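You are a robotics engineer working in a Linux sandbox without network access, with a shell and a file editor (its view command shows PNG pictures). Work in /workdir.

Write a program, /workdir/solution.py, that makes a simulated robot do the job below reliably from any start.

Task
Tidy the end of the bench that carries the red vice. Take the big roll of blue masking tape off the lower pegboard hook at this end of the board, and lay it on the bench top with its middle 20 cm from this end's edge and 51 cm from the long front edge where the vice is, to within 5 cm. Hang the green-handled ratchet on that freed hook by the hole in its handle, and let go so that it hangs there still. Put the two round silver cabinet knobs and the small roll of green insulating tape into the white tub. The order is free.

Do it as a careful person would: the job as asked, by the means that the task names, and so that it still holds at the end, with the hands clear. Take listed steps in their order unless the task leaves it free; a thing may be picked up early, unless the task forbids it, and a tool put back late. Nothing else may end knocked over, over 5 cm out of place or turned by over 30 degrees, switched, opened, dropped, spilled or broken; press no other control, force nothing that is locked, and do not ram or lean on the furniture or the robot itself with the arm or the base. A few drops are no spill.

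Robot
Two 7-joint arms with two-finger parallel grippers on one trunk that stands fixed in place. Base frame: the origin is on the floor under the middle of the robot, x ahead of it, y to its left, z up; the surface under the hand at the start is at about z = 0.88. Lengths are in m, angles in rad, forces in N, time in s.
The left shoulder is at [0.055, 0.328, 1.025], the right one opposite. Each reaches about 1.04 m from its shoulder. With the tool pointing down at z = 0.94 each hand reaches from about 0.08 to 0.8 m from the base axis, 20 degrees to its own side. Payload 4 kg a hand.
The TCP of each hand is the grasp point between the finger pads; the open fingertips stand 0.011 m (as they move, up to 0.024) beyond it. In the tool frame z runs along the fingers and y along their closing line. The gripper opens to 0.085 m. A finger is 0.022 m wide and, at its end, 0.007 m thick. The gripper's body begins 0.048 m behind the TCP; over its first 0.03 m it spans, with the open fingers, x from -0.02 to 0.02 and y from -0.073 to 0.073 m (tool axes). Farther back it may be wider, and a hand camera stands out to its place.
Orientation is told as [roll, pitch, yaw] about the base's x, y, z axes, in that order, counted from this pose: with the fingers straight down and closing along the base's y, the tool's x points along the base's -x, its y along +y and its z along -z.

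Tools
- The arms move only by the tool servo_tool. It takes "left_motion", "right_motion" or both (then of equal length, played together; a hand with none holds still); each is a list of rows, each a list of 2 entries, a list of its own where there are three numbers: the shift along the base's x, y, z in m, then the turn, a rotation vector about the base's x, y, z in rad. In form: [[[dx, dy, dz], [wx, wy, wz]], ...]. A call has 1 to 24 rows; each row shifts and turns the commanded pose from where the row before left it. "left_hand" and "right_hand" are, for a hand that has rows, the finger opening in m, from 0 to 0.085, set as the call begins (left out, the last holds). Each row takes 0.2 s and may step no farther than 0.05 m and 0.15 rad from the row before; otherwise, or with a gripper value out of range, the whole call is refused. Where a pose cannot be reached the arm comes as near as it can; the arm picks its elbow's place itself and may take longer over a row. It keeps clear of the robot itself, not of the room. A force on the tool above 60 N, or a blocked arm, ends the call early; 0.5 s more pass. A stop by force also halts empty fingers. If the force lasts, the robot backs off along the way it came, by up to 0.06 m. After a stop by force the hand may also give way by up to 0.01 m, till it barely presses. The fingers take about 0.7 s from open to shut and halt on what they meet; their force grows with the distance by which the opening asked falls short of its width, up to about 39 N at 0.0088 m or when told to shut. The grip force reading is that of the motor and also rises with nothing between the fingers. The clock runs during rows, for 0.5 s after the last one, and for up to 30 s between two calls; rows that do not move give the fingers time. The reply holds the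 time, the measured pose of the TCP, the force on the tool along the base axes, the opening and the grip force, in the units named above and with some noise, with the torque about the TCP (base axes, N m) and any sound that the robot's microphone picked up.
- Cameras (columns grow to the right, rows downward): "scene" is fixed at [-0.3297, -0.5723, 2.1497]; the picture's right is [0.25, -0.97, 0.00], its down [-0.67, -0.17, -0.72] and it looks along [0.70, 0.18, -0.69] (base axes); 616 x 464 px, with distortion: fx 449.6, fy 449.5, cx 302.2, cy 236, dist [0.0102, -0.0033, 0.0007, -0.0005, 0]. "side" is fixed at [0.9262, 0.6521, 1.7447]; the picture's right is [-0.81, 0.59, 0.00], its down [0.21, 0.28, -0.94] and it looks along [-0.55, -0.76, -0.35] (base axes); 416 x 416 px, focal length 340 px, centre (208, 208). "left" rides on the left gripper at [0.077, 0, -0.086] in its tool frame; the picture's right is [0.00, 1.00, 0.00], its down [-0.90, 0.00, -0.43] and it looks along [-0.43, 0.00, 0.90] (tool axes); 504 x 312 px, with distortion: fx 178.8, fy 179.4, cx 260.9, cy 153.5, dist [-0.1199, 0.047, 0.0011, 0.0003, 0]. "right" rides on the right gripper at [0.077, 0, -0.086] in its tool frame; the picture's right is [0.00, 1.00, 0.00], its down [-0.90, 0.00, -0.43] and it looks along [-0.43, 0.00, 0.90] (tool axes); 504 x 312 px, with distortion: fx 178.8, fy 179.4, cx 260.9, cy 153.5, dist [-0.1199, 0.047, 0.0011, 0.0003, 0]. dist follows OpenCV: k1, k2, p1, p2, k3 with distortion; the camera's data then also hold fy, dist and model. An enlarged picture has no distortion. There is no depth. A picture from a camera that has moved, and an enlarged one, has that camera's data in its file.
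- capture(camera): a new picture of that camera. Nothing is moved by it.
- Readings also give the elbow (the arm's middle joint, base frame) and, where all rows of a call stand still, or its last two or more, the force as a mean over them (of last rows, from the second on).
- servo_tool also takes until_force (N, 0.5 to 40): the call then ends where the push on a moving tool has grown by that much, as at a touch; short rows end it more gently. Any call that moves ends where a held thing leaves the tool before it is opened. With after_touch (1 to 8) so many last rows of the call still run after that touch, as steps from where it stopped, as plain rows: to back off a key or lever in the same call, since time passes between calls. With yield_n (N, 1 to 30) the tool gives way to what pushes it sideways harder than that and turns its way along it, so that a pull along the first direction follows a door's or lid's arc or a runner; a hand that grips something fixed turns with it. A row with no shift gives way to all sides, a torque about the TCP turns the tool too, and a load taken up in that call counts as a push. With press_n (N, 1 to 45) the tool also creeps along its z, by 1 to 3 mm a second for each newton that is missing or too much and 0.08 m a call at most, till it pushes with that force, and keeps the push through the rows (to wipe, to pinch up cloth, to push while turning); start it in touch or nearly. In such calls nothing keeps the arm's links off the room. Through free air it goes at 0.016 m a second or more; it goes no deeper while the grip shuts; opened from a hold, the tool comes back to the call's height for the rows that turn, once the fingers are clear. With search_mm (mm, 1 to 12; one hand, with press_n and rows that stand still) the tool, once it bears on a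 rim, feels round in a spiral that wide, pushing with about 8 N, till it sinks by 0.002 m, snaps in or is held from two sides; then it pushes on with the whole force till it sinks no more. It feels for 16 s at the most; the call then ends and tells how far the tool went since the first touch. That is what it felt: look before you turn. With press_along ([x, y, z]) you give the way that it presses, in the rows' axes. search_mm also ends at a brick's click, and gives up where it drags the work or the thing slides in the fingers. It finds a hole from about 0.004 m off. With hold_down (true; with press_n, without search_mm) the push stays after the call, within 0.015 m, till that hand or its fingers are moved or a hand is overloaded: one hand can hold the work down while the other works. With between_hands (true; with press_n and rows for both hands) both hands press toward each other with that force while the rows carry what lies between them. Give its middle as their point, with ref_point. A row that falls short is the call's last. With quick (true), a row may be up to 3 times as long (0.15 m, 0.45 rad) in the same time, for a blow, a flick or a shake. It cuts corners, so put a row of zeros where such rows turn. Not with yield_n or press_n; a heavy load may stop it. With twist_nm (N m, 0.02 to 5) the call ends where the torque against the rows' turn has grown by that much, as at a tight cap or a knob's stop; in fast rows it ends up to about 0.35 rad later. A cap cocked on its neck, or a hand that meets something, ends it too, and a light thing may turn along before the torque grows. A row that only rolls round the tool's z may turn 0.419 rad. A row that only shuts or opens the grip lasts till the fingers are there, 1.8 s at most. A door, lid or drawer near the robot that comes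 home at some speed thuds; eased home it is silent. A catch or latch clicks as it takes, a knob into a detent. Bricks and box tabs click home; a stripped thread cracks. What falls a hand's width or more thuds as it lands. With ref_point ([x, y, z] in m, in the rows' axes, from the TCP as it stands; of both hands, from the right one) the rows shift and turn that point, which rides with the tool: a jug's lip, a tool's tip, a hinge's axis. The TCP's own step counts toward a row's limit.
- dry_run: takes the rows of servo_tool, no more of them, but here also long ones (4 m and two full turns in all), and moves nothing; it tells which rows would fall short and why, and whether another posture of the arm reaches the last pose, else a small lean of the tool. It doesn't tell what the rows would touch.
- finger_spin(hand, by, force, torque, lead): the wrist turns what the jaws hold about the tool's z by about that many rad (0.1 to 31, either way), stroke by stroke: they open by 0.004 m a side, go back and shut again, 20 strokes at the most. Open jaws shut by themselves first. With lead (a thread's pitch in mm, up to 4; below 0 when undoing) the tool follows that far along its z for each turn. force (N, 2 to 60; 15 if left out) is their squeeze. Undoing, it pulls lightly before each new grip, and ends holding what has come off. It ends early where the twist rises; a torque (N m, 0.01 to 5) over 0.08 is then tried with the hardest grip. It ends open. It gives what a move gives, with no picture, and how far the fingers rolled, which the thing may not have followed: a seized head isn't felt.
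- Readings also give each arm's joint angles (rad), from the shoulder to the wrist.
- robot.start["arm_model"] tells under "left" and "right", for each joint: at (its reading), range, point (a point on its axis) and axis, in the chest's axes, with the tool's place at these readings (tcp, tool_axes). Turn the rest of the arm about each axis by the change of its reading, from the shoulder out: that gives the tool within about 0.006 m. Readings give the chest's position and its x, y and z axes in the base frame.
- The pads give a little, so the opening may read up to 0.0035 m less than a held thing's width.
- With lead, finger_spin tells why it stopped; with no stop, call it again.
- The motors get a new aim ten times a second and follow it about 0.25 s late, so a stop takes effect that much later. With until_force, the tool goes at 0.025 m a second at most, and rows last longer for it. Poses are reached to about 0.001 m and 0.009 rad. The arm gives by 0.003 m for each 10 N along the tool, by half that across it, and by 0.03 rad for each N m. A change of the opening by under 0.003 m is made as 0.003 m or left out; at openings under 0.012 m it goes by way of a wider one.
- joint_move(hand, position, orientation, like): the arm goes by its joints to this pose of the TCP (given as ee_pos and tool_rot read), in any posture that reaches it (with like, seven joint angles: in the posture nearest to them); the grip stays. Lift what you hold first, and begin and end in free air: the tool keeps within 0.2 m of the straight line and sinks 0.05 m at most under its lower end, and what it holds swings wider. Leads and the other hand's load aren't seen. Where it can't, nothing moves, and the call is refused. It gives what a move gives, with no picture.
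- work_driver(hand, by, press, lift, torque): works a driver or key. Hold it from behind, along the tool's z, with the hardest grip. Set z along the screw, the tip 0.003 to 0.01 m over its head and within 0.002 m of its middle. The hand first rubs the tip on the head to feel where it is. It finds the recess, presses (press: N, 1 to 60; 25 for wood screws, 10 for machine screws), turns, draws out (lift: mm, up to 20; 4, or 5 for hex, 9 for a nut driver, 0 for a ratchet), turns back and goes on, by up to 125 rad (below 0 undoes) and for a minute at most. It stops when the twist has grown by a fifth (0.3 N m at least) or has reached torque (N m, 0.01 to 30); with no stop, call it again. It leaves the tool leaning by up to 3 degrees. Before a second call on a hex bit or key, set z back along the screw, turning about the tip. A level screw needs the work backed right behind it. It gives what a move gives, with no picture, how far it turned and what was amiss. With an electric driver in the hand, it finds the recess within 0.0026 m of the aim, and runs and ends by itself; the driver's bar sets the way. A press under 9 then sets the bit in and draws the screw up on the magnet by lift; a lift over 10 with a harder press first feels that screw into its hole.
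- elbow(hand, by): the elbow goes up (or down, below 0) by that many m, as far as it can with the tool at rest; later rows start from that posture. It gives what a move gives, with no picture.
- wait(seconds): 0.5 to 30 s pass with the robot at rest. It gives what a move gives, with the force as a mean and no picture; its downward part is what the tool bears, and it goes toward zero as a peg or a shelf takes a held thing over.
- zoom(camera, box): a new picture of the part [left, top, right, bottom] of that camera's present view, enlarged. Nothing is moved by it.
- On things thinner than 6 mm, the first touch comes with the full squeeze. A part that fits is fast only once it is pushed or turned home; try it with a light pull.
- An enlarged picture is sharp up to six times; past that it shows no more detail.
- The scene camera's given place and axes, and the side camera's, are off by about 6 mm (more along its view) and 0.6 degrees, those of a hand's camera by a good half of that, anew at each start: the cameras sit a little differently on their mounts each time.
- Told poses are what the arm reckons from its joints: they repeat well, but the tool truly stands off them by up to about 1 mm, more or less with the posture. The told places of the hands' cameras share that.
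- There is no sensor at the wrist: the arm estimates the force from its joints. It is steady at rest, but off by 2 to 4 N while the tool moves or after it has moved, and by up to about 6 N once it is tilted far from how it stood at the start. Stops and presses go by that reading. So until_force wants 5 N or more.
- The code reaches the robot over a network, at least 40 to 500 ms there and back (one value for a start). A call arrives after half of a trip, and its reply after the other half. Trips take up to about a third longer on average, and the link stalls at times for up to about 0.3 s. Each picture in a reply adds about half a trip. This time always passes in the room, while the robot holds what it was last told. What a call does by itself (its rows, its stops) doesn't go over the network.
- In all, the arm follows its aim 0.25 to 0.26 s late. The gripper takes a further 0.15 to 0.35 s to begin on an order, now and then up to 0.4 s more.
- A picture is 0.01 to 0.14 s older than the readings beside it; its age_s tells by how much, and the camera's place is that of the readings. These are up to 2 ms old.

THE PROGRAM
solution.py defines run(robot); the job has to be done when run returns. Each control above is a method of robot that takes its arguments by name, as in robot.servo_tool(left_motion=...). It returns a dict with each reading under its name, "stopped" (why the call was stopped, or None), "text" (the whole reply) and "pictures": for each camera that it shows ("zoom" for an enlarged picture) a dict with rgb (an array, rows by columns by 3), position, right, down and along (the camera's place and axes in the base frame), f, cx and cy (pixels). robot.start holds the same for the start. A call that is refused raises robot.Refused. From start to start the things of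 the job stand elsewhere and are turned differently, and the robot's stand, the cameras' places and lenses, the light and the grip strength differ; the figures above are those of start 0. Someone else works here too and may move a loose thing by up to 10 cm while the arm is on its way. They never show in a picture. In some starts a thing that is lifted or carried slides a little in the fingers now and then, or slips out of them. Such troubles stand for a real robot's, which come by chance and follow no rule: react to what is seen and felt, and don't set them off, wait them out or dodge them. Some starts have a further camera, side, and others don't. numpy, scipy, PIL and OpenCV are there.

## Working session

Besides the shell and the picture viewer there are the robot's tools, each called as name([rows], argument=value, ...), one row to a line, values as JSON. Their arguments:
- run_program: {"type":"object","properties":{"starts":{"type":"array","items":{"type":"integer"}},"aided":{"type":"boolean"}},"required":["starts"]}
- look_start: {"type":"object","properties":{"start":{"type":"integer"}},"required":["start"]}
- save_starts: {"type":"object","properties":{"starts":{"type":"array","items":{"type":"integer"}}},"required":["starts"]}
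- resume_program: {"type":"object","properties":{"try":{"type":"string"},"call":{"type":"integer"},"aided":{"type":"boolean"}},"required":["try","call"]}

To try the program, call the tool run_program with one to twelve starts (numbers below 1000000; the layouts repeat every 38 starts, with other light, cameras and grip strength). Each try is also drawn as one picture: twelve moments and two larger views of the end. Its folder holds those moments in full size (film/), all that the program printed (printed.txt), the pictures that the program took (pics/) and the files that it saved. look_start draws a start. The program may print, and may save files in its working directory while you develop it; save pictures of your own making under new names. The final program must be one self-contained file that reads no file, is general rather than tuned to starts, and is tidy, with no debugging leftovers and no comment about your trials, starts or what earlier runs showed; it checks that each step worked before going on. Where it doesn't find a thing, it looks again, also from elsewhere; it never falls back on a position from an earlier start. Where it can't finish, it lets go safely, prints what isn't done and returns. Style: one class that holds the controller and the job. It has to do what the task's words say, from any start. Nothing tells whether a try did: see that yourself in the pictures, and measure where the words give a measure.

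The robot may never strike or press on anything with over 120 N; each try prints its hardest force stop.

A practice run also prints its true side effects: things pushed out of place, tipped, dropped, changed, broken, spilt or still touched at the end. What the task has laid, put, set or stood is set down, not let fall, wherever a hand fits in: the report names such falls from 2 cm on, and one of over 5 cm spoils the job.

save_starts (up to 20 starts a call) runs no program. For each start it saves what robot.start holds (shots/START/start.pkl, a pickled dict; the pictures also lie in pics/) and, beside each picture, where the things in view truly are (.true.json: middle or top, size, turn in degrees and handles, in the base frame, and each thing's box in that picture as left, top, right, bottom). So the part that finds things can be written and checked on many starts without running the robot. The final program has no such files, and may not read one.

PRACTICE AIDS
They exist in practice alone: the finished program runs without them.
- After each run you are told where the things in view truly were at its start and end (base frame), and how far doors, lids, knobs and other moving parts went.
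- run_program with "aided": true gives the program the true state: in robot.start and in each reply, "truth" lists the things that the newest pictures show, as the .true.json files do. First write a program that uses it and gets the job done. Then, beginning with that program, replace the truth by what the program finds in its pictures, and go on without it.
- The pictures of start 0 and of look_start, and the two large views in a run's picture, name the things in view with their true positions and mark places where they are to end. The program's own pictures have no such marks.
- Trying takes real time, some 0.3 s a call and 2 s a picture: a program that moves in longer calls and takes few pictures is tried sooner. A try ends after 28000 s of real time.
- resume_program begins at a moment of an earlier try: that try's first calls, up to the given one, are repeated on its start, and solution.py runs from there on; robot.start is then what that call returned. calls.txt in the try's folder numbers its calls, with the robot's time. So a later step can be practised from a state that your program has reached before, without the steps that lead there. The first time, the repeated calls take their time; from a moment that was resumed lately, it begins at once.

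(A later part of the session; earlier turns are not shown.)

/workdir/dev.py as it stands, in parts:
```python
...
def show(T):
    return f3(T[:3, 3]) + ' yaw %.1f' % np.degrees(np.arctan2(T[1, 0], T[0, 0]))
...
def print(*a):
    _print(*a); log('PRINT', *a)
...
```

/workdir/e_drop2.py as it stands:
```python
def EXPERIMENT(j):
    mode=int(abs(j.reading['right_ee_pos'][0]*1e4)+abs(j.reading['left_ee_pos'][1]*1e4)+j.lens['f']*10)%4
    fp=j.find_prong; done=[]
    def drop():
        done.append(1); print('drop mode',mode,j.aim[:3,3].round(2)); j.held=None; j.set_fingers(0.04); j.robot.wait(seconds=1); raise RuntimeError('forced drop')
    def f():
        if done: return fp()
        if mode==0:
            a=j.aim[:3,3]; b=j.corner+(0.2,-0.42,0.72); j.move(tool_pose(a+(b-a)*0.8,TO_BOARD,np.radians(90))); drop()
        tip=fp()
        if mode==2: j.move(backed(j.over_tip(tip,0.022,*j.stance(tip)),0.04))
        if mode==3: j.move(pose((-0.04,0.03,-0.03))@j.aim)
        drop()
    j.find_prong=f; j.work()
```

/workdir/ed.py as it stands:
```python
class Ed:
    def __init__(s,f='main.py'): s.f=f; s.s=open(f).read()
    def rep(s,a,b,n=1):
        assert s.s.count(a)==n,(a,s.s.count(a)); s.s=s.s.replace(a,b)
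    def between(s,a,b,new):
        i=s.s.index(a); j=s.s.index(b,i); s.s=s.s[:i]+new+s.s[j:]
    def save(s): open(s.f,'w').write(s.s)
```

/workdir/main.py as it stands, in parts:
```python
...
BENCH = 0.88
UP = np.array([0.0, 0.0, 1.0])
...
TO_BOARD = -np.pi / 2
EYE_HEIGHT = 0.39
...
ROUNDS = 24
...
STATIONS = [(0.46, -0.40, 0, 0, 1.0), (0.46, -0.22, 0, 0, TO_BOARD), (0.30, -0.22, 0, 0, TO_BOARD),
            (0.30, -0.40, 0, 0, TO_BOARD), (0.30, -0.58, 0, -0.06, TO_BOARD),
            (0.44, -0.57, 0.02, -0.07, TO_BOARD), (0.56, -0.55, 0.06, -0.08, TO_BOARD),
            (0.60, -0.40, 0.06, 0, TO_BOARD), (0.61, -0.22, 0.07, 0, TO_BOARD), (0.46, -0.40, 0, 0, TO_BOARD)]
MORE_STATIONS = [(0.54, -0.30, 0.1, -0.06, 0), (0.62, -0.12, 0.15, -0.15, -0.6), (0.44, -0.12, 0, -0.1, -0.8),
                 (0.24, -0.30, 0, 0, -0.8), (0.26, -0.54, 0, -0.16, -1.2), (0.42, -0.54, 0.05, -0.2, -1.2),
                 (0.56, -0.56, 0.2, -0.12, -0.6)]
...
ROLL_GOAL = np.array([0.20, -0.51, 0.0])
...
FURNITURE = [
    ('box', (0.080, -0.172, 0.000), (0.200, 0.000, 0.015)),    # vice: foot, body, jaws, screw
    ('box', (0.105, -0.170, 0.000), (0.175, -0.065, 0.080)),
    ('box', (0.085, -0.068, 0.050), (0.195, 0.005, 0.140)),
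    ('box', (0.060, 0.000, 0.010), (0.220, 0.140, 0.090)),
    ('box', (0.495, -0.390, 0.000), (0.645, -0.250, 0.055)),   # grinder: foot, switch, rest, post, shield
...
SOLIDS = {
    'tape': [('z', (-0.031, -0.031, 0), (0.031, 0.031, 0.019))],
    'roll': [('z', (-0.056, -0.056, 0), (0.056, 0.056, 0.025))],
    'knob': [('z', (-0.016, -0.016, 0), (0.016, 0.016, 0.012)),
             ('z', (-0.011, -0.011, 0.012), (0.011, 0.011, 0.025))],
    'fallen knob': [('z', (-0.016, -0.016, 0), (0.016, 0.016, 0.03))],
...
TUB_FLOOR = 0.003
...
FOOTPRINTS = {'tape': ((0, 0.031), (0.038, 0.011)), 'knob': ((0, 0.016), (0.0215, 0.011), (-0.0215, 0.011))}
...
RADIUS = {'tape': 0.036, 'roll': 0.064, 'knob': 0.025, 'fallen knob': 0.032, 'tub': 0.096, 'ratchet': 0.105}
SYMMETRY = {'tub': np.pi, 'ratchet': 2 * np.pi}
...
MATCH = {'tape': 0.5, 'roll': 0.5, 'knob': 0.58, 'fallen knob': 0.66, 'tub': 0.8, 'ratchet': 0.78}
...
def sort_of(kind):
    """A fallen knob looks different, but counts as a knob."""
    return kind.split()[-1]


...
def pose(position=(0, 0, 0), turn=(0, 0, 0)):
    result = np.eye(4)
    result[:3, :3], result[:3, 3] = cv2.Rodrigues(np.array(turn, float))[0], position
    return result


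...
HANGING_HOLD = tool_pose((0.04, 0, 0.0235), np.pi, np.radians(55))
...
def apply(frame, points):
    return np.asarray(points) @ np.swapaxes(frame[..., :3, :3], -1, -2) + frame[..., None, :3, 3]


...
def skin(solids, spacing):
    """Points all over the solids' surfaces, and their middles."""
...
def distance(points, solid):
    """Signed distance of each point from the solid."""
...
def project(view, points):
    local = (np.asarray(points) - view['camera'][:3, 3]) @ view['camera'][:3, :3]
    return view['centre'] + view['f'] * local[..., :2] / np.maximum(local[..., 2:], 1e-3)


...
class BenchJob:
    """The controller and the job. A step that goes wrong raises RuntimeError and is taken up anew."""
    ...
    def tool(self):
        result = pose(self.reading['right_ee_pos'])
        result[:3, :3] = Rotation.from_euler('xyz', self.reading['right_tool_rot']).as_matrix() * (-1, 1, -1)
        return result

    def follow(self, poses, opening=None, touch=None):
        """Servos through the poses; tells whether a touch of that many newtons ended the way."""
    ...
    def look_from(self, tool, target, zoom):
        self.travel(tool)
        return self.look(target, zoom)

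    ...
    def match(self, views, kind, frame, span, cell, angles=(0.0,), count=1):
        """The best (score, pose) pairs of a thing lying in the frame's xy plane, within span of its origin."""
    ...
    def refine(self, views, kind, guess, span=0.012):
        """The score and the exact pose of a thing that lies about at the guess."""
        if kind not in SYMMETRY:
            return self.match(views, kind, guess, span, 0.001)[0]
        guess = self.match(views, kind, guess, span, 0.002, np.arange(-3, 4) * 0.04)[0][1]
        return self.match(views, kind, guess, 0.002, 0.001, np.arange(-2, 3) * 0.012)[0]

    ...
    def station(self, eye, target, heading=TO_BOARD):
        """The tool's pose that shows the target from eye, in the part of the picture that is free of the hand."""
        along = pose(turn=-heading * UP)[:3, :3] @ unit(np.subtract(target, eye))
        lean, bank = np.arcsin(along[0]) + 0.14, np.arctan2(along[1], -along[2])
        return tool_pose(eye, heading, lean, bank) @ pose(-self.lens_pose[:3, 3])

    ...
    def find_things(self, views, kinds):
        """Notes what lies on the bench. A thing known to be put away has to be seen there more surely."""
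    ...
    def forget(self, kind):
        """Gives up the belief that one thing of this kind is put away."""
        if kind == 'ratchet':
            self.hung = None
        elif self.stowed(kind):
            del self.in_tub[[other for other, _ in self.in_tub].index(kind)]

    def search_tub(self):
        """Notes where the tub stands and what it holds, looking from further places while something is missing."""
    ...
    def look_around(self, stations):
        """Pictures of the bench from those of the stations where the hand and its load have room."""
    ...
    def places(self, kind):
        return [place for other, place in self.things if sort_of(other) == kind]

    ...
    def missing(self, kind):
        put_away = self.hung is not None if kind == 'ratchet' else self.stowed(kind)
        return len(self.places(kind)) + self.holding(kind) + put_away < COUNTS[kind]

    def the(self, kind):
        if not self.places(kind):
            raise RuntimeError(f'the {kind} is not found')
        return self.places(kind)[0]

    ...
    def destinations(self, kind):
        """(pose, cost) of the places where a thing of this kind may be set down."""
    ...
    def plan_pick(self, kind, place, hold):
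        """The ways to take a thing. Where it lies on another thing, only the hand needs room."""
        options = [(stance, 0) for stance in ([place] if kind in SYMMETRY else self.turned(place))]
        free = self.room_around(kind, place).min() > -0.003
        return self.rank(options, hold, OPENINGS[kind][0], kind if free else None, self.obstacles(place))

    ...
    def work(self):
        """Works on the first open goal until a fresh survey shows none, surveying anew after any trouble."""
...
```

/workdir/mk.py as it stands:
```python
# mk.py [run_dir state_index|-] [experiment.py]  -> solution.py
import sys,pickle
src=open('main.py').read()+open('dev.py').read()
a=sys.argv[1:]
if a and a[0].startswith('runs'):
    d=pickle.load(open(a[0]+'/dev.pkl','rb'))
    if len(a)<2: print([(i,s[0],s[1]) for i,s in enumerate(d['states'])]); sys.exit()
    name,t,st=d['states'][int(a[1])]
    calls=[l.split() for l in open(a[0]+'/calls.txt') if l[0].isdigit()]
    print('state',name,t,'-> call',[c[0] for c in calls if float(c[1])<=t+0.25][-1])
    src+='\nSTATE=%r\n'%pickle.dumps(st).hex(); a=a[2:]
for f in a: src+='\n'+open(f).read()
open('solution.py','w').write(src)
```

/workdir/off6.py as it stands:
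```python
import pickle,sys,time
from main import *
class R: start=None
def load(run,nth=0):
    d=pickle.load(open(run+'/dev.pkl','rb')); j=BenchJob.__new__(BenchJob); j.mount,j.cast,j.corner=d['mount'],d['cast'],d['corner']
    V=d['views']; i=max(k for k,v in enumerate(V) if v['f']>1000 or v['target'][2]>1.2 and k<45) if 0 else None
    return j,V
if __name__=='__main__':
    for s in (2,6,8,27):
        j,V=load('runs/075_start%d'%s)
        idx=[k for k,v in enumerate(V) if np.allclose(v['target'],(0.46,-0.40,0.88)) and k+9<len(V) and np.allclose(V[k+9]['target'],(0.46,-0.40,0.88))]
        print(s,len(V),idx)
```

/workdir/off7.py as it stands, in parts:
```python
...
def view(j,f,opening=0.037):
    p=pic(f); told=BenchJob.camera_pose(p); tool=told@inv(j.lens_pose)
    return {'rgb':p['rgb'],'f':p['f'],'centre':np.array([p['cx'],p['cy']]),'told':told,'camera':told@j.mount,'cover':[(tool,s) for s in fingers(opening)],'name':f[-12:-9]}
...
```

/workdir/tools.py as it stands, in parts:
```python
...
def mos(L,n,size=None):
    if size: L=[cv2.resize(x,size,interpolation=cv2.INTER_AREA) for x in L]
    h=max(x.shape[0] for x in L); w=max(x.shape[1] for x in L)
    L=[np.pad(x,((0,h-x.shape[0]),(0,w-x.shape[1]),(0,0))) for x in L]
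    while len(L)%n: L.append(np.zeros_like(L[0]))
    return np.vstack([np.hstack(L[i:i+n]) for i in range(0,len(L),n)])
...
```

```bash
cd /workdir; python3 - <<'EOF'
from ed import Ed
e=Ed()
e.rep("""TUB_WALLS = [('box', (-0.12, -0.11, -0.1), (-0.062, 0.11, 0.05)), ('box', (0.062, -0.11, -0.1), (0.12, 0.11, 0.05)),
             ('box', (-0.12, -0.11, -0.1), (0.12, -0.052, 0.05)), ('box', (-0.12, 0.052, -0.1), (0.12, 0.11, 0.05))]""",
"""TUB_WALLS = [('box', (-0.12, -0.11, 0), (-0.062, 0.11, 0.05)), ('box', (0.062, -0.11, 0), (0.12, 0.11, 0.05)),
             ('box', (-0.12, -0.11, 0), (0.12, -0.052, 0.05)), ('box', (-0.12, 0.052, 0), (0.12, 0.11, 0.05))]""")
e.rep("""MATCH = {'tape': 0.5, 'roll': 0.5, 'knob': 0.58, 'fallen knob': 0.66, 'tub': 0.8, 'ratchet': 0.78}
""","""MATCH = {'tape': 0.5, 'roll': 0.5, 'knob': 0.58, 'fallen knob': 0.66, 'tub': 0.8, 'ratchet': 0.78}
# What may come to rest on another thing: the score from which it surely lies flat, and the axes it may tilt about.
PROPPED = {'tape': (0.75, np.eye(3)[:2]), 'roll': (0.75, np.eye(3)[:2]), 'ratchet': (0.95, np.eye(3)[1:2])}
""")
e.rep("""def cue(colour, name, cell):""","""def blank_out(views, solids):
    \"\"\"The views with these (pose, solid) pairs left out of what they show.\"\"\"
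    return [view | {'cover': view['cover'] + solids} for view in views]


def solids_of(things, solids=SOLIDS):
    return [(place, solid) for kind, place in things for solid in solids[kind]]


def cue(colour, name, cell):""")
e.rep("""    @staticmethod
    def trace(views""","""    def prop_up(self, views, kind, flat):
        \"\"\"Raises and tilts a poor fit (score, pose), as the thing may rest on another; keeps it if that is no help.\"\"\"
        sure, axes = PROPPED[kind]
        best, points = flat, skin(SOLIDS[kind], 0.02)
        angles = (-0.04, 0, 0.04) if kind in SYMMETRY else (0,)
        for step in (0.016, 0.016, 0.008, 0.008, 0.004) if 0.25 < flat[0] < sure else ():
            tilts = step / RADIUS[kind] * np.vstack([axes, -axes])
            moves = [pose(step * UP), pose(-step * UP)] + [pose(step * UP * k, tilt) for tilt in tilts for k in (0, 1)]
            frames = [best[1] @ move for move in moves if apply(best[1] @ move, points)[:, 2].min() > BENCH - 0.004]
            fits = [self.match(views, kind, frame, step + 0.004, 0.002, angles)[0] for frame in frames]
            best = max(best, *fits, key=lambda fit: fit[0])
        return self.refine(views, kind, best[1], 0.004) if best[0] > flat[0] + 0.08 else flat

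    @staticmethod
    def trace(views""")
e.save()
EOF
cat > off9.py <<'EOF'
from off6 import *
from tools import mos
def draw(v,kind,p):
    im=v['rgb'][...,::-1].copy()
    for s in SOLIDS[kind]:
        cv2.polylines(im,[cv2.convexHull(project(v,apply(p,skin([s],0.005))).astype(np.int32))],True,(0,255,255),1)
    return im
if __name__=='__main__':
  L=[]
  for s,i in ((2,40),(6,29),(8,59),(27,49)):
    j,V=load('runs/075_start%d'%s)
    for n in (10,17):
        W=V[i:i+n]; middle, span = pose(j.corner + (0.342, -0.35, 0)), (0.33, 0.34)
        rough=j.match(W,'ratchet',middle,span,0.004,np.arange(0,2*np.pi,0.1),2)
        flat=max((j.refine(W,'ratchet',p,0.006) for _,p in rough),key=lambda f:f[0])
        t=time.time(); sc,p=j.prop_up(W,'ratchet',flat)
        print(s,n,'flat %.2f'%flat[0],flat[1][:3,3].round(3),'-> %.2f'%sc,p[:3,3].round(4),'yaw %.1f pitch %.1f'%(np.degrees(np.arctan2(p[1,0],p[0,0])),np.degrees(np.arcsin(p[2,0]))),'%.1fs'%(time.time()-t))
        for B in (W,blank_out(W,solids_of([('ratchet',p)]))):
            r=j.refine(B,'roll',j.match(B,'roll',middle,span,0.004)[0][1],0.006); print('     roll %.2f'%r[0],r[1][:3,3].round(3))
    L+=[draw(V[i+k],'ratchet',p) for k in (14,15,17)]
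  cv2.imwrite('tmp.png',mos(L,3))
EOF
python3 off9.py
```

```text
2 10 flat 0.56 [ 0.366 -0.763  0.88 ] -> 0.56 [ 0.3657 -0.7634  0.88  ] yaw 106.3 pitch 0.0 6.1s
     roll 0.56 [ 0.404 -0.753  0.88 ]
     roll 0.76 [ 0.404 -0.753  0.88 ]
2 17 flat 0.81 [ 0.373 -0.771  0.88 ] -> 1.08 [ 0.3677 -0.7521  0.9018] yaw 99.2 pitch -2.2 10.0s
     roll 0.58 [ 0.404 -0.753  0.88 ]
     roll 0.79 [ 0.404 -0.753  0.88 ]
6 10 flat 0.60 [ 0.369 -0.762  0.88 ] -> 0.76 [ 0.3707 -0.7495  0.9021] yaw 97.9 pitch -2.2 6.6s
     roll 0.67 [ 0.397 -0.741  0.88 ]
     roll 0.83 [ 0.397 -0.741  0.88 ]
6 17 flat 0.83 [ 0.368 -0.764  0.88 ] -> 1.09 [ 0.3709 -0.7485  0.904 ] yaw 98.3 pitch -2.2 10.2s
     roll 0.67 [ 0.396 -0.741  0.88 ]
     roll 0.81 [ 0.396 -0.741  0.88 ]
8 10 flat 0.52 [ 0.38  -0.789  0.88 ] -> 0.63 [ 0.3816 -0.7748  0.9022] yaw 88.4 pitch 6.5 5.5s
     roll 0.69 [ 0.367 -0.757  0.88 ]
     roll 0.80 [ 0.367 -0.756  0.88 ]
8 17 flat 0.88 [ 0.379 -0.796  0.88 ] -> 1.10 [ 0.3814 -0.7801  0.904 ] yaw 88.5 pitch 0.0 10.2s
     roll 0.66 [ 0.367 -0.757  0.88 ]
     roll 0.81 [ 0.367 -0.757  0.88 ]
27 10 flat 0.62 [ 0.387 -0.759  0.88 ] -> 0.75 [ 0.3891 -0.7475  0.9017] yaw 95.6 pitch 4.3 6.0s
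     roll 0.67 [ 0.402 -0.714  0.88 ]
     roll 0.85 [ 0.402 -0.714  0.88 ]
27 17 flat 0.85 [ 0.387 -0.763  0.88 ] -> 1.05 [ 0.39   -0.7465  0.9081] yaw 96.5 pitch 2.2 10.4s
     roll 0.67 [ 0.402 -0.714  0.88 ]
     roll 0.84 [ 0.402 -0.714  0.88 ]
```

View /workdir/tmp.png

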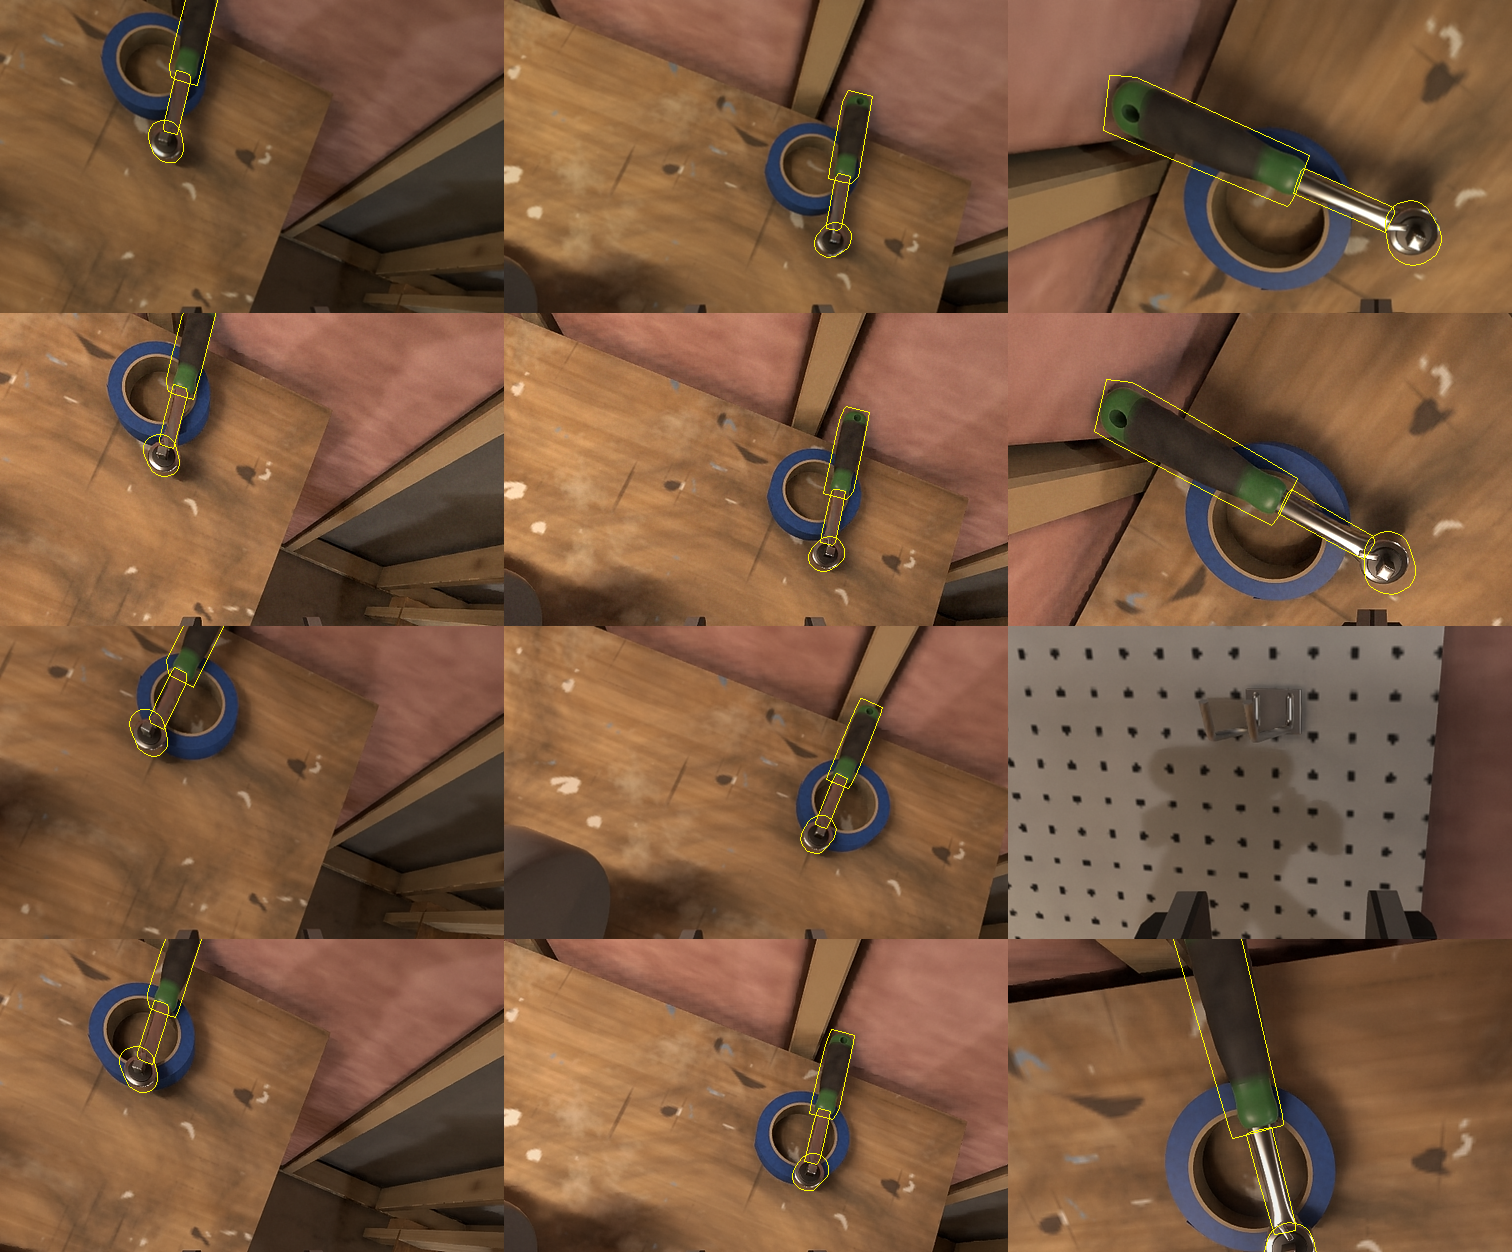

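```bash
cd /workdir; python3 - <<'EOF'
from ed import Ed
e=Ed()
e.between("        for kind in kinds:\n            sort = sort_of(kind)","    def forget(self, kind):",'''        for kind in kinds:
            sort, rest = sort_of(kind), blank_out(views, solids_of(self.things))
            angles = turn + np.arange(0, SYMMETRY.get(kind, 0.01), 0.1) - np.pi / 2
            cell, count = (0.002, 10) if sort == 'knob' else (0.004, 2)
            rough = self.match(rest, kind, middle, span, cell, angles, count)
            fits = sorted((self.refine(rest, kind, place, 0.006) for _, place in rough
                           if not self.overlap(kind, place, self.things)), key=lambda fit: -fit[0])
            if kind in PROPPED and fits and self.missing(kind):
                fits = [self.prop_up(rest, kind, fits[0])]
            for score, place in fits:
                if self.overlap(kind, place, self.things):
                    continue
                if score > MATCH[kind] + 0.1 and not self.missing(sort):
                    self.forget(sort)
                if score > MATCH[kind] and self.missing(sort):
                    self.things.append((kind, place))

''')
e.between("    def search_tub(self):","    def look_around(self, stations):",'''    def search_tub(self):
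        """Notes where the tub stands and what it holds, looking from further places while something is missing.

        What is known to have been put there may be seen less surely than anything else."""
        tub, views, known = self.the('tub'), [], Counter(kind for kind, _ in self.in_tub)
        for x, y in ((0, 0), (-0.08, 0.1), (0.04, 0.13), (-0.12, -0.06)):
            stations = [self.station(tub[:3, 3] + (x - back, y, EYE_HEIGHT), tub[:3, 3], heading)
                        for back in np.arange(0, 0.4, 0.03) for heading in (TO_BOARD, -0.8, 0)]
            views.append(self.look_from(next(filter(reachable, stations), stations[-1]), tub[:3, 3], 3))
            score, seen = self.refine(views, 'tub', tub)
            if score < MATCH['tub']:
                raise RuntimeError('the tub is not where it was seen before')
            tub[:], self.in_tub = seen, []
            for kind, span in (('tape', (0.034, 0.024)), ('knob', (0.048, 0.038)), ('fallen knob', (0.048, 0.038))):
                sort, others = sort_of(kind), solids_of([('tub', tub), *self.contents()], OPEN_TUB)
                rest = blank_out(views, others) if kind == 'fallen knob' else views
                for score, place in self.match(rest, kind, tub @ pose(TUB_FLOOR * UP), span, 0.001, count=4):
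                    least = MATCH[kind] + (-0.06 if self.stowed(sort) < known[sort] else 0.04)
                    if score > least and self.missing(sort) and not self.overlap(kind, place, self.contents()):
                        self.in_tub.append((sort, inv(tub) @ place))
            if not any(map(self.missing, FOOTPRINTS)):
                return

    @staticmethod
    def overlap(kind, place, things):
        """Whether a find is only a part of what the tub holds or, for a knob, of any of these things."""
        def within(other, point):
            if other == 'tub':
                return (abs(point[0, :2]) < (0.075, 0.061)).all()
            return sort_of(kind) == 'knob' and min(distance(point, solid)[0] for solid in SOLIDS[other]) < 0.008

        return any(within(other, apply(inv(frame) @ place, [0.008 * UP])) for other, frame in things)

''')
e.rep('''    def stowed(self, kind):''','''    def contents(self):
        return [(kind, self.the('tub') @ spot) for kind, spot in self.in_tub]

    def stowed(self, kind):''')
e.between("        things = self.things + ([] if self.hung","    @staticmethod\n    def holds",'''        things = [thing for thing in self.things if thing[1] is not but]
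        things += [] if self.hung is None else [('ratchet', self.hung)]
        return ([(pose(self.corner), solid) for solid in FURNITURE]
                + (solids_of(things + self.contents(), OPEN_TUB) if inside else solids_of(things)))

''')
e.between("TUB_WALLS = [","TUB_FLOOR = ",'''OPEN_TUB = SOLIDS | {'tub': [
    ('box', (-0.12, -0.11, 0), (-0.062, 0.11, 0.05)), ('box', (0.062, -0.11, 0), (0.12, 0.11, 0.05)),
    ('box', (-0.12, -0.11, 0), (0.12, -0.052, 0.05)), ('box', (-0.12, 0.052, 0), (0.12, 0.11, 0.05))]}
''')
e.rep('''        if inside:
            before = self.stowed(kind)
            self.search_tub()
            if self.stowed(kind) > before:
                return
''','''        if inside:
            self.in_tub.append((kind, inv(self.the('tub')) @ place))
            count = self.stowed(kind)
            self.search_tub()
            if self.stowed(kind) >= count:
                return
''')
e.rep('''        place, holds, options = self.the(kind), self.holds(kind), self.destinations(kind)
''','''        place, options = self.the(kind), self.destinations(kind)
        holds = [pose(0.004 * UP * propped(place)) @ hold for hold in self.holds(kind)]
''')
e.rep('''def blank_out(views''','''def propped(place):
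    """Whether a thing in this pose rests on another one instead of lying flat on the bench."""
    return place[2, 3] > BENCH + 0.003 or place[2, 2] < 0.998


def blank_out(views''')
e.rep('''        plans = self.plan_pick('ratchet', place, HANGING_HOLD) if clear and place[1, 0] > 0.85 else []
''','''        right = clear and place[1, 0] > 0.85 and not propped(place)
        plans = self.plan_pick('ratchet', place, HANGING_HOLD) if right else []
''')
e.rep('''        return any(norm(place[:3, 3] - self.corner - ROLL_GOAL) < 0.04 for place in self.places('roll'))''',
'''        return any(norm(place[:3, 3] - self.corner - ROLL_GOAL) < 0.04 and not propped(place)
                   for place in self.places('roll'))''')
e.rep("cover += [(self.tool() @ inv(self.held[1]), solid) for solid in SOLIDS[self.held[0]]]","cover += solids_of([(self.held[0], self.tool() @ inv(self.held[1]))])")
e.save()
EOF
grep -n "TUB_WALLS\|overlap(" main.py; awk 'length>120' main.py
cat > off10.py <<'EOF'
# regression of find_things: v9 against main on saved surveys
import pickle,glob,sys,time,numpy as np
import main, main_v9
part=int(sys.argv[1]); runs=[d[:-8] for d in sorted(glob.glob('runs/0[5-7]*/dev.pkl')) if d[5:8] in ('056','063','064','065','071','074')]
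def tgt(s): return (s[0]+s[2],s[1]+s[3],0.88)
def fit(M,D,W,kinds):
    j=M.BenchJob.__new__(M.BenchJob); j.mount,j.cast,j.corner=D['mount'],D['cast'],D['corner']; j.things=[]; j.in_tub=[]; j.held=j.hung=None
    out=[]; ref=j.refine; j.refine=lambda v,k,*a:(out.append((k,ref(v,k,*a))),out[-1][1])[1]
    t=time.time(); j.find_things(W,kinds); t=time.time()-t
    th=[(k,p,next(f[0] for kk,f in out if f[1] is p)) for k,p in j.things]
    gh={k:max([f[0] for kk,f in out if kk==k and all(np.linalg.norm((f[1]-p)[:2,3])>0.03 or M.sort_of(k)!=M.sort_of(k2) for k2,p in j.things)],default=0) for k in kinds}
    return th,gh,t
res=[]
for run in runs[part::2]:
    D=pickle.load(open(run+'/dev.pkl','rb')); V=D['views']
    idx=[k for k in range(len(V)-9) if all(np.allclose(V[k+m]['target'],tgt(main.STATIONS[m])) for m in range(10))]
    sets=[(k,V[k:k+10],list(main.COUNTS)) for k in idx[:1]+idx[1:][-1:]]
    for k in idx:
        m=[q for q in range(k+10,min(k+15,len(V)-6)) if all(np.allclose(V[q+n]['target'],tgt(main.MORE_STATIONS[n])) for n in range(7))]
        if m: sets.append((k,V[k:k+10]+V[m[0]:m[0]+7],[*main.COUNTS,'fallen knob']))
    for k,W,kinds in sets:
        a,b=(fit(M,D,W,kinds) for M in (main_v9,main)); res.append((run,k,len(W),a,b))
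        pickle.dump(res,open('reg%d.pkl'%part,'wb'))
EOF
export OMP_NUM_THREADS=1 OPENBLAS_NUM_THREADS=1; (python3 off10.py 0 > r0.txt 2>&1 &) ; (python3 off10.py 1 > r1.txt 2>&1 &); sleep 420; cat r0.txt r1.txt; python3 -c "
import pickle; print([len(pickle.load(open('reg%d.pkl'%p,'rb'))) for p in (0,1)])"
```

```text
675:                           if not self.overlap(kind, place, self.things)), key=lambda fit: -fit[0])
679:                if self.overlap(kind, place, self.things):
711:                    if score > least and self.missing(sort) and not self.overlap(kind, place, self.contents()):
717:    def overlap(kind, place, things):
[16, 18]
```

```bash
cd /workdir; cat > e_chaos.py <<'EOF'
def EXPERIMENT(j):
    global ROUNDS; ROUNDS = 16
    rng = np.random.default_rng(int(abs(j.lens['f']) * 1e4 + 77) % 100000); follow = j.follow; drops = Counter()
    def chaos(poses, opening=None, touch=None):
        if j.held and touch is None and len(poses) >= 6 and drops[j.held[0]] < 1 + (j.held[0] == 'knob') and rng.random() < 0.7:
            kind = j.held[0]; at = [p @ inv(j.held[1]) for p in poses]
            low = [i for i, p in enumerate(at) if 0.06 < p[2, 3] - BENCH < 0.2]
            if low:
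                others = [p for k, p in j.things]
                near = np.array([min([norm((at[i] - p)[:2, 3]) for p in others]) for i in low])
                w = np.exp(-near / 0.03); cut = low[rng.choice(len(low), p=w / w.sum())]
                follow(poses[:cut + 1], opening); drops[kind] += 1
                print('forced drop', kind, (at[cut][:3, 3] - (0, 0, BENCH)).round(3))
                j.held = None; follow([j.aim], j.reading['right_opening'] + 0.012); j.robot.wait(seconds=1); raise RuntimeError('forced drop')
        return follow(poses, opening, touch)
    j.follow = chaos; j.work()
EOF
sleep 560; python3 -c "
import pickle; print([len(pickle.load(open('reg%d.pkl'%p,'rb'))) for p in (0,1)])"; pgrep -f off10
```

```text
[42, 43]
9464
9466
```

```bash
cd /workdir; cat > rg.py <<'EOF'
import pickle,numpy as np,collections
R=sum((pickle.load(open('reg%d.pkl'%p,'rb')) for p in (0,1)),[]); print(len(R))
T=[collections.defaultdict(list) for _ in (0,1)]; G=[collections.defaultdict(list) for _ in (0,1)]; D=collections.defaultdict(list)
for run,k,n,a,b in R:
    for i,x in enumerate((a,b)):
        for kind,p,s in x[0]: T[i][kind].append(s)
        for kind,s in x[1].items(): G[i][kind].append(s)
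    for A,B,name in ((a,b,'only old'),(b,a,'only new')):
        for kind,p,s in A[0]:
            d=min([np.linalg.norm((p-q)[:3,3]) for k2,q,_ in B[0] if k2.split()[-1]==kind.split()[-1]],default=1)
            if d>0.003: print(run,k,n,name,kind,p[:3,3].round(3),'%.2f'%s,'d %.3f'%d)
            else: D[kind].append(d)
for kind in G[0]:
    print(kind,len(T[0][kind]),len(T[1][kind]),'true min',np.sort(T[0][kind])[:4].round(2),np.sort(T[1][kind])[:4].round(2),'ghost max',np.sort(G[0][kind])[::-1][:4].round(2),np.sort(G[1][kind])[::-1][:4].round(2),'maxd %.4f'%max(D[kind],default=0))
print('time',np.mean([r[3][2] for r in R]),np.mean([r[4][2] for r in R]))
EOF
sleep 500; pgrep -f off10; python3 rg.py
```

```text
121
tub 121 121 true min [0.94 1.   1.01 1.01] [0.94 1.   1.01 1.01] ghost max [0.67 0.66 0.61 0.57] [0.67 0.66 0.61 0.57] maxd 0.0000
ratchet 71 71 true min [0.83 0.86 0.87 0.94] [0.83 0.86 0.87 0.94] ghost max [0.79 0.77 0.76 0.75] [0.79 0.77 0.76 0.75] maxd 0.0000
roll 50 50 true min [0.82 0.82 0.82 0.82] [0.82 0.82 0.82 0.82] ghost max [0.13 0.13 0.12 0.12] [0.13 0.13 0.12 0.12] maxd 0.0000
tape 64 64 true min [0.76 0.82 0.82 0.83] [0.76 0.82 0.82 0.83] ghost max [0.22 0.22 0.22 0.22] [0.22 0.22 0.22 0.22] maxd 0.0000
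knob 125 125 true min [0.61 0.61 0.63 0.66] [0.61 0.61 0.63 0.66] ghost max [0.53 0.53 0.53 0.53] [0.53 0.53 0.53 0.53] maxd 0.0000
fallen knob 10 10 true min [0.66 0.69 0.76 0.82] [0.66 0.74 0.76 0.82] ghost max [0.59 0.51 0.49 0.  ] [0.59 0.57 0.56 0.52] maxd 0.0010
time 10.129968180144129 13.205988121426795
```

```bash
cd /workdir; cp main.py main_v10a.py; sed -i 's/^    j.find_prong=f; j.work()/    global ROUNDS; ROUNDS=12\n    j.find_prong=f; j.work()/' e_drop2.py; python3 mk.py e_drop2.py
```

```text
(no output)
```

run_program(starts=[2,6,8,27])

```text
start 2: the program ran to its end; ended at 699 s after 243 calls; force stops 0; side effects: none; picture: runs/077_start2/film.png
truly, at the start (base frame, m): masking tape middle [0.402, -0.794, 1.591], turned -11.0 degrees; ratchet middle [0.49, -0.507, 0.896], turned 170.0 degrees; bottom right pegboard hook top [0.402, -0.761, 1.629], turned 180.0 degrees; insulating tape middle [0.498, -0.139, 0.889], turned 90.0 degrees; weighing tub inside top [0.461, -0.271, 0.883], turned 89.0 degrees; cabinet knob middle [0.406, -0.387, 0.892], turned -47.0 degrees; cabinet knob middle [0.278, -0.393, 0.892], turned 160.0 degrees; weighing tub middle [0.461, -0.271, 0.905], turned 89.0 degrees; vice jaw middle [0.34, -0.097, 0.958], slid to 0.0 (shut 0.0, open 0.064); vice screw handle middle [0.316, -0.007, 0.93], turned to 0.0 degrees (shut 0.0, open 3840.0); bench grinder wheels middle [0.77, -0.43, 1.005], turned to 0.0 degrees (shut 0.0, open 180.0)
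truly, at the end (base frame, m): masking tape middle [0.401, -0.622, 0.892], turned -83.0 degrees; ratchet middle [0.389, -0.668, 1.573], turned 92.0 degrees; bottom right pegboard hook top [0.402, -0.761, 1.629], turned 180.0 degrees; insulating tape middle [0.446, -0.296, 0.893], turned 107.0 degrees; weighing tub inside top [0.461, -0.271, 0.883], turned 89.0 degrees; cabinet knob middle [0.451, -0.234, 0.896], turned -32.0 degrees; cabinet knob middle [0.491, -0.252, 0.896], turned -139.0 degrees; weighing tub middle [0.461, -0.271, 0.905], turned 89.0 degrees; vice jaw middle [0.34, -0.097, 0.958], slid to 0.0 (shut 0.0, open 0.064); bench grinder wheels middle [0.77, -0.43, 1.005], turned to 0.0 degrees (shut 0.0, open 180.0); vice screw handle middle [0.316, -0.007, 0.93], turned to 0.0 degrees (shut 0.0, open 3840.0); bench grinder switch middle [0.77, -0.355, 0.908], turned to -7.0 degrees (shut -7.0, open 7.0)
truly, parts that move: vice jaw slides from 0 (shut) to 64 (open) mm: 0 at the start, 0 to 0 on the way, 0 at the end; vice screw handle turns from 0 (shut) to 3840 (open) degrees: 0 at the start, 0 to 0 on the way, 0 at the end; bench grinder wheels turns from 0 (shut) to 180 (open) degrees: 0 at the start, 0 to 0 on the way, 0 at the end; bench grinder switch turns from -7 (shut) to 7 (open) degrees: -7 at the start, -7 to -7 on the way, -7 at the end
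Trouble: the fingers touched something on their way to the tape.
drop mode 2 [ 0.38 -0.56  1.62]
Trouble: forced drop.
The job is done.

start 6: the program ran to its end; ended at 553 s after 215 calls; force stops 0; side effects: none; picture: runs/077_start6/film.png
truly, at the start (base frame, m): masking tape middle [0.402, -0.794, 1.591], turned -11.0 degrees; ratchet middle [0.381, -0.482, 0.896], turned 102.0 degrees; bottom right pegboard hook top [0.402, -0.761, 1.629], turned 180.0 degrees; insulating tape middle [0.548, -0.348, 0.889], turned -158.0 degrees; weighing tub inside top [0.689, -0.245, 0.883], turned -40.0 degrees; cabinet knob middle [0.53, -0.507, 0.892], turned -19.0 degrees; cabinet knob middle [0.293, -0.478, 0.892], turned 101.0 degrees; vice jaw middle [0.34, -0.097, 0.958], slid to 0.0 (shut 0.0, open 0.064); vice screw handle middle [0.316, -0.007, 0.93], turned to 0.0 degrees (shut 0.0, open 3840.0); weighing tub middle [0.689, -0.245, 0.905], turned -40.0 degrees; bench grinder wheels middle [0.77, -0.43, 1.005], turned to 0.0 degrees (shut 0.0, open 180.0)
truly, at the end (base frame, m): masking tape middle [0.399, -0.619, 0.892], turned -13.0 degrees; ratchet middle [0.389, -0.668, 1.573], turned 91.0 degrees; bottom right pegboard hook top [0.402, -0.761, 1.629], turned 180.0 degrees; insulating tape middle [0.719, -0.247, 0.893], turned -165.0 degrees; weighing tub inside top [0.689, -0.245, 0.883], turned -40.0 degrees; cabinet knob middle [0.668, -0.261, 0.896], turned 151.0 degrees; cabinet knob middle [0.671, -0.212, 0.896], turned 145.0 degrees; vice jaw middle [0.34, -0.097, 0.958], slid to 0.0 (shut 0.0, open 0.064); bench grinder wheels middle [0.77, -0.43, 1.005], turned to 0.0 degrees (shut 0.0, open 180.0); weighing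 tub middle [0.689, -0.245, 0.905], turned -40.0 degrees; vice screw handle middle [0.316, -0.007, 0.93], turned to 0.0 degrees (shut 0.0, open 3840.0); bench grinder switch middle [0.77, -0.355, 0.908], turned to -7.0 degrees (shut -7.0, open 7.0)
truly, parts that move: vice jaw slides from 0 (shut) to 64 (open) mm: 0 at the start, 0 to 0 on the way, 0 at the end; vice screw handle turns from 0 (shut) to 3840 (open) degrees: 0 at the start, 0 to 0 on the way, 0 at the end; bench grinder wheels turns from 0 (shut) to 180 (open) degrees: 0 at the start, 0 to 0 on the way, 0 at the end; bench grinder switch turns from -7 (shut) to 7 (open) degrees: -7 at the start, -7 to -7 on the way, -7 at the end
drop mode 2 [ 0.38 -0.56  1.62]
Trouble: forced drop.
The job is done.

start 8: the program ran to its end; ended at 602 s after 227 calls; force stops 0; side effects: none; picture: runs/077_start8/film.png
truly, at the start (base frame, m): masking tape middle [0.352, -0.844, 1.591], turned -11.0 degrees; ratchet middle [0.319, -0.575, 0.896], turned 7.0 degrees; bottom right pegboard hook top [0.352, -0.811, 1.629], turned 180.0 degrees; insulating tape middle [0.469, -0.221, 0.889], turned 5.0 degrees; weighing tub inside top [0.417, -0.366, 0.883], turned -124.0 degrees; cabinet knob middle [0.506, -0.585, 0.892], turned 62.0 degrees; cabinet knob middle [0.211, -0.27, 0.892], turned -158.0 degrees; weighing tub middle [0.417, -0.366, 0.905], turned -124.0 degrees; vice jaw middle [0.29, -0.147, 0.958], slid to 0.0 (shut 0.0, open 0.064); vice screw handle middle [0.266, -0.057, 0.93], turned to 0.0 degrees (shut 0.0, open 3840.0); bench grinder wheels middle [0.72, -0.48, 1.005], turned to 0.0 degrees (shut 0.0, open 180.0); bench grinder switch middle [0.72, -0.405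, 0.908], turned to -7.0 degrees (shut -7.0, open 7.0)
truly, at the end (base frame, m): masking tape middle [0.355, -0.693, 0.892], turned -103.0 degrees; ratchet middle [0.342, -0.717, 1.573], turned 90.0 degrees; bottom right pegboard hook top [0.352, -0.811, 1.629], turned 180.0 degrees; insulating tape middle [0.392, -0.38, 0.893], turned 7.0 degrees; weighing tub inside top [0.417, -0.366, 0.883], turned -124.0 degrees; cabinet knob middle [0.448, -0.369, 0.896], turned 78.0 degrees; cabinet knob middle [0.426, -0.33, 0.896], turned 78.0 degrees; weighing tub middle [0.417, -0.366, 0.905], turned -124.0 degrees; vice jaw middle [0.29, -0.147, 0.958], slid to 0.0 (shut 0.0, open 0.064); bench grinder wheels middle [0.72, -0.48, 1.005], turned to 0.0 degrees (shut 0.0, open 180.0); bench grinder switch middle [0.72, -0.405, 0.908], turned to -7.0 degrees (shut -7.0, open 7.0); vice screw handle middle [0.266, -0.057, 0.93], turned to 0.0 degrees (shut 0.0, open 3840.0)
truly, parts that move: vice jaw slides from 0 (shut) to 64 (open) mm: 0 at the start, 0 to 0 on the way, 0 at the end; vice screw handle turns from 0 (shut) to 3840 (open) degrees: 0 at the start, 0 to 0 on the way, 0 at the end; bench grinder wheels turns from 0 (shut) to 180 (open) degrees: 0 at the start, 0 to 0 on the way, 0 at the end; bench grinder switch turns from -7 (shut) to 7 (open) degrees: -7 at the start, -7 to -7 on the way, -7 at the end
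Trouble: the ratchet slipped from the fingers.
drop mode 0 [ 0.37 -0.57  1.47]
Trouble: forced drop.
The job is done.

start 27: the program ran to its end; ended at 594 s after 248 calls; force stops 0; side effects: none; picture: runs/077_start27/film.png
truly, at the start (base frame, m): masking tape middle [0.402, -0.794, 1.591], turned -11.0 degrees; ratchet middle [0.306, -0.508, 0.896], turned -16.0 degrees; bottom right pegboard hook top [0.402, -0.761, 1.629], turned 180.0 degrees; insulating tape middle [0.557, -0.223, 0.889], turned -74.0 degrees; weighing tub inside top [0.435, -0.369, 0.883], turned 98.0 degrees; cabinet knob middle [0.443, -0.558, 0.892], turned 75.0 degrees; cabinet knob middle [0.244, -0.262, 0.892], turned 113.0 degrees; weighing tub middle [0.435, -0.369, 0.905], turned 98.0 degrees; vice jaw middle [0.34, -0.097, 0.958], slid to 0.0 (shut 0.0, open 0.064); vice screw handle middle [0.316, -0.007, 0.93], turned to 0.0 degrees (shut 0.0, open 3840.0); bench grinder wheels middle [0.77, -0.43, 1.005], turned to 0.0 degrees (shut 0.0, open 180.0)
truly, at the end (base frame, m): 
truly, parts that move: vice jaw slides from 0 (shut) to 64 (open) mm: 0 at the start, 0 to 0 on the way, 0 at the end; vice screw handle turns from 0 (shut) to 3840 (open) degrees: 0 at the start, 0 to 0 on the way, 0 at the end; bench grinder wheels turns from 0 (shut) to 180 (open) degrees: 0 at the start, 0 to 0 on the way, 0 at the end; bench grinder switch turns from -7 (shut) to 7 (open) degrees: -7 at the start, -7 to -7 on the way, -7 at the end
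Trouble: the ratchet slipped from the fingers.
drop mode 1 [ 0.39 -0.54  1.57]
Trouble: forced drop.
Trouble: the ratchet slipped from the fingers.
The job is done.
```

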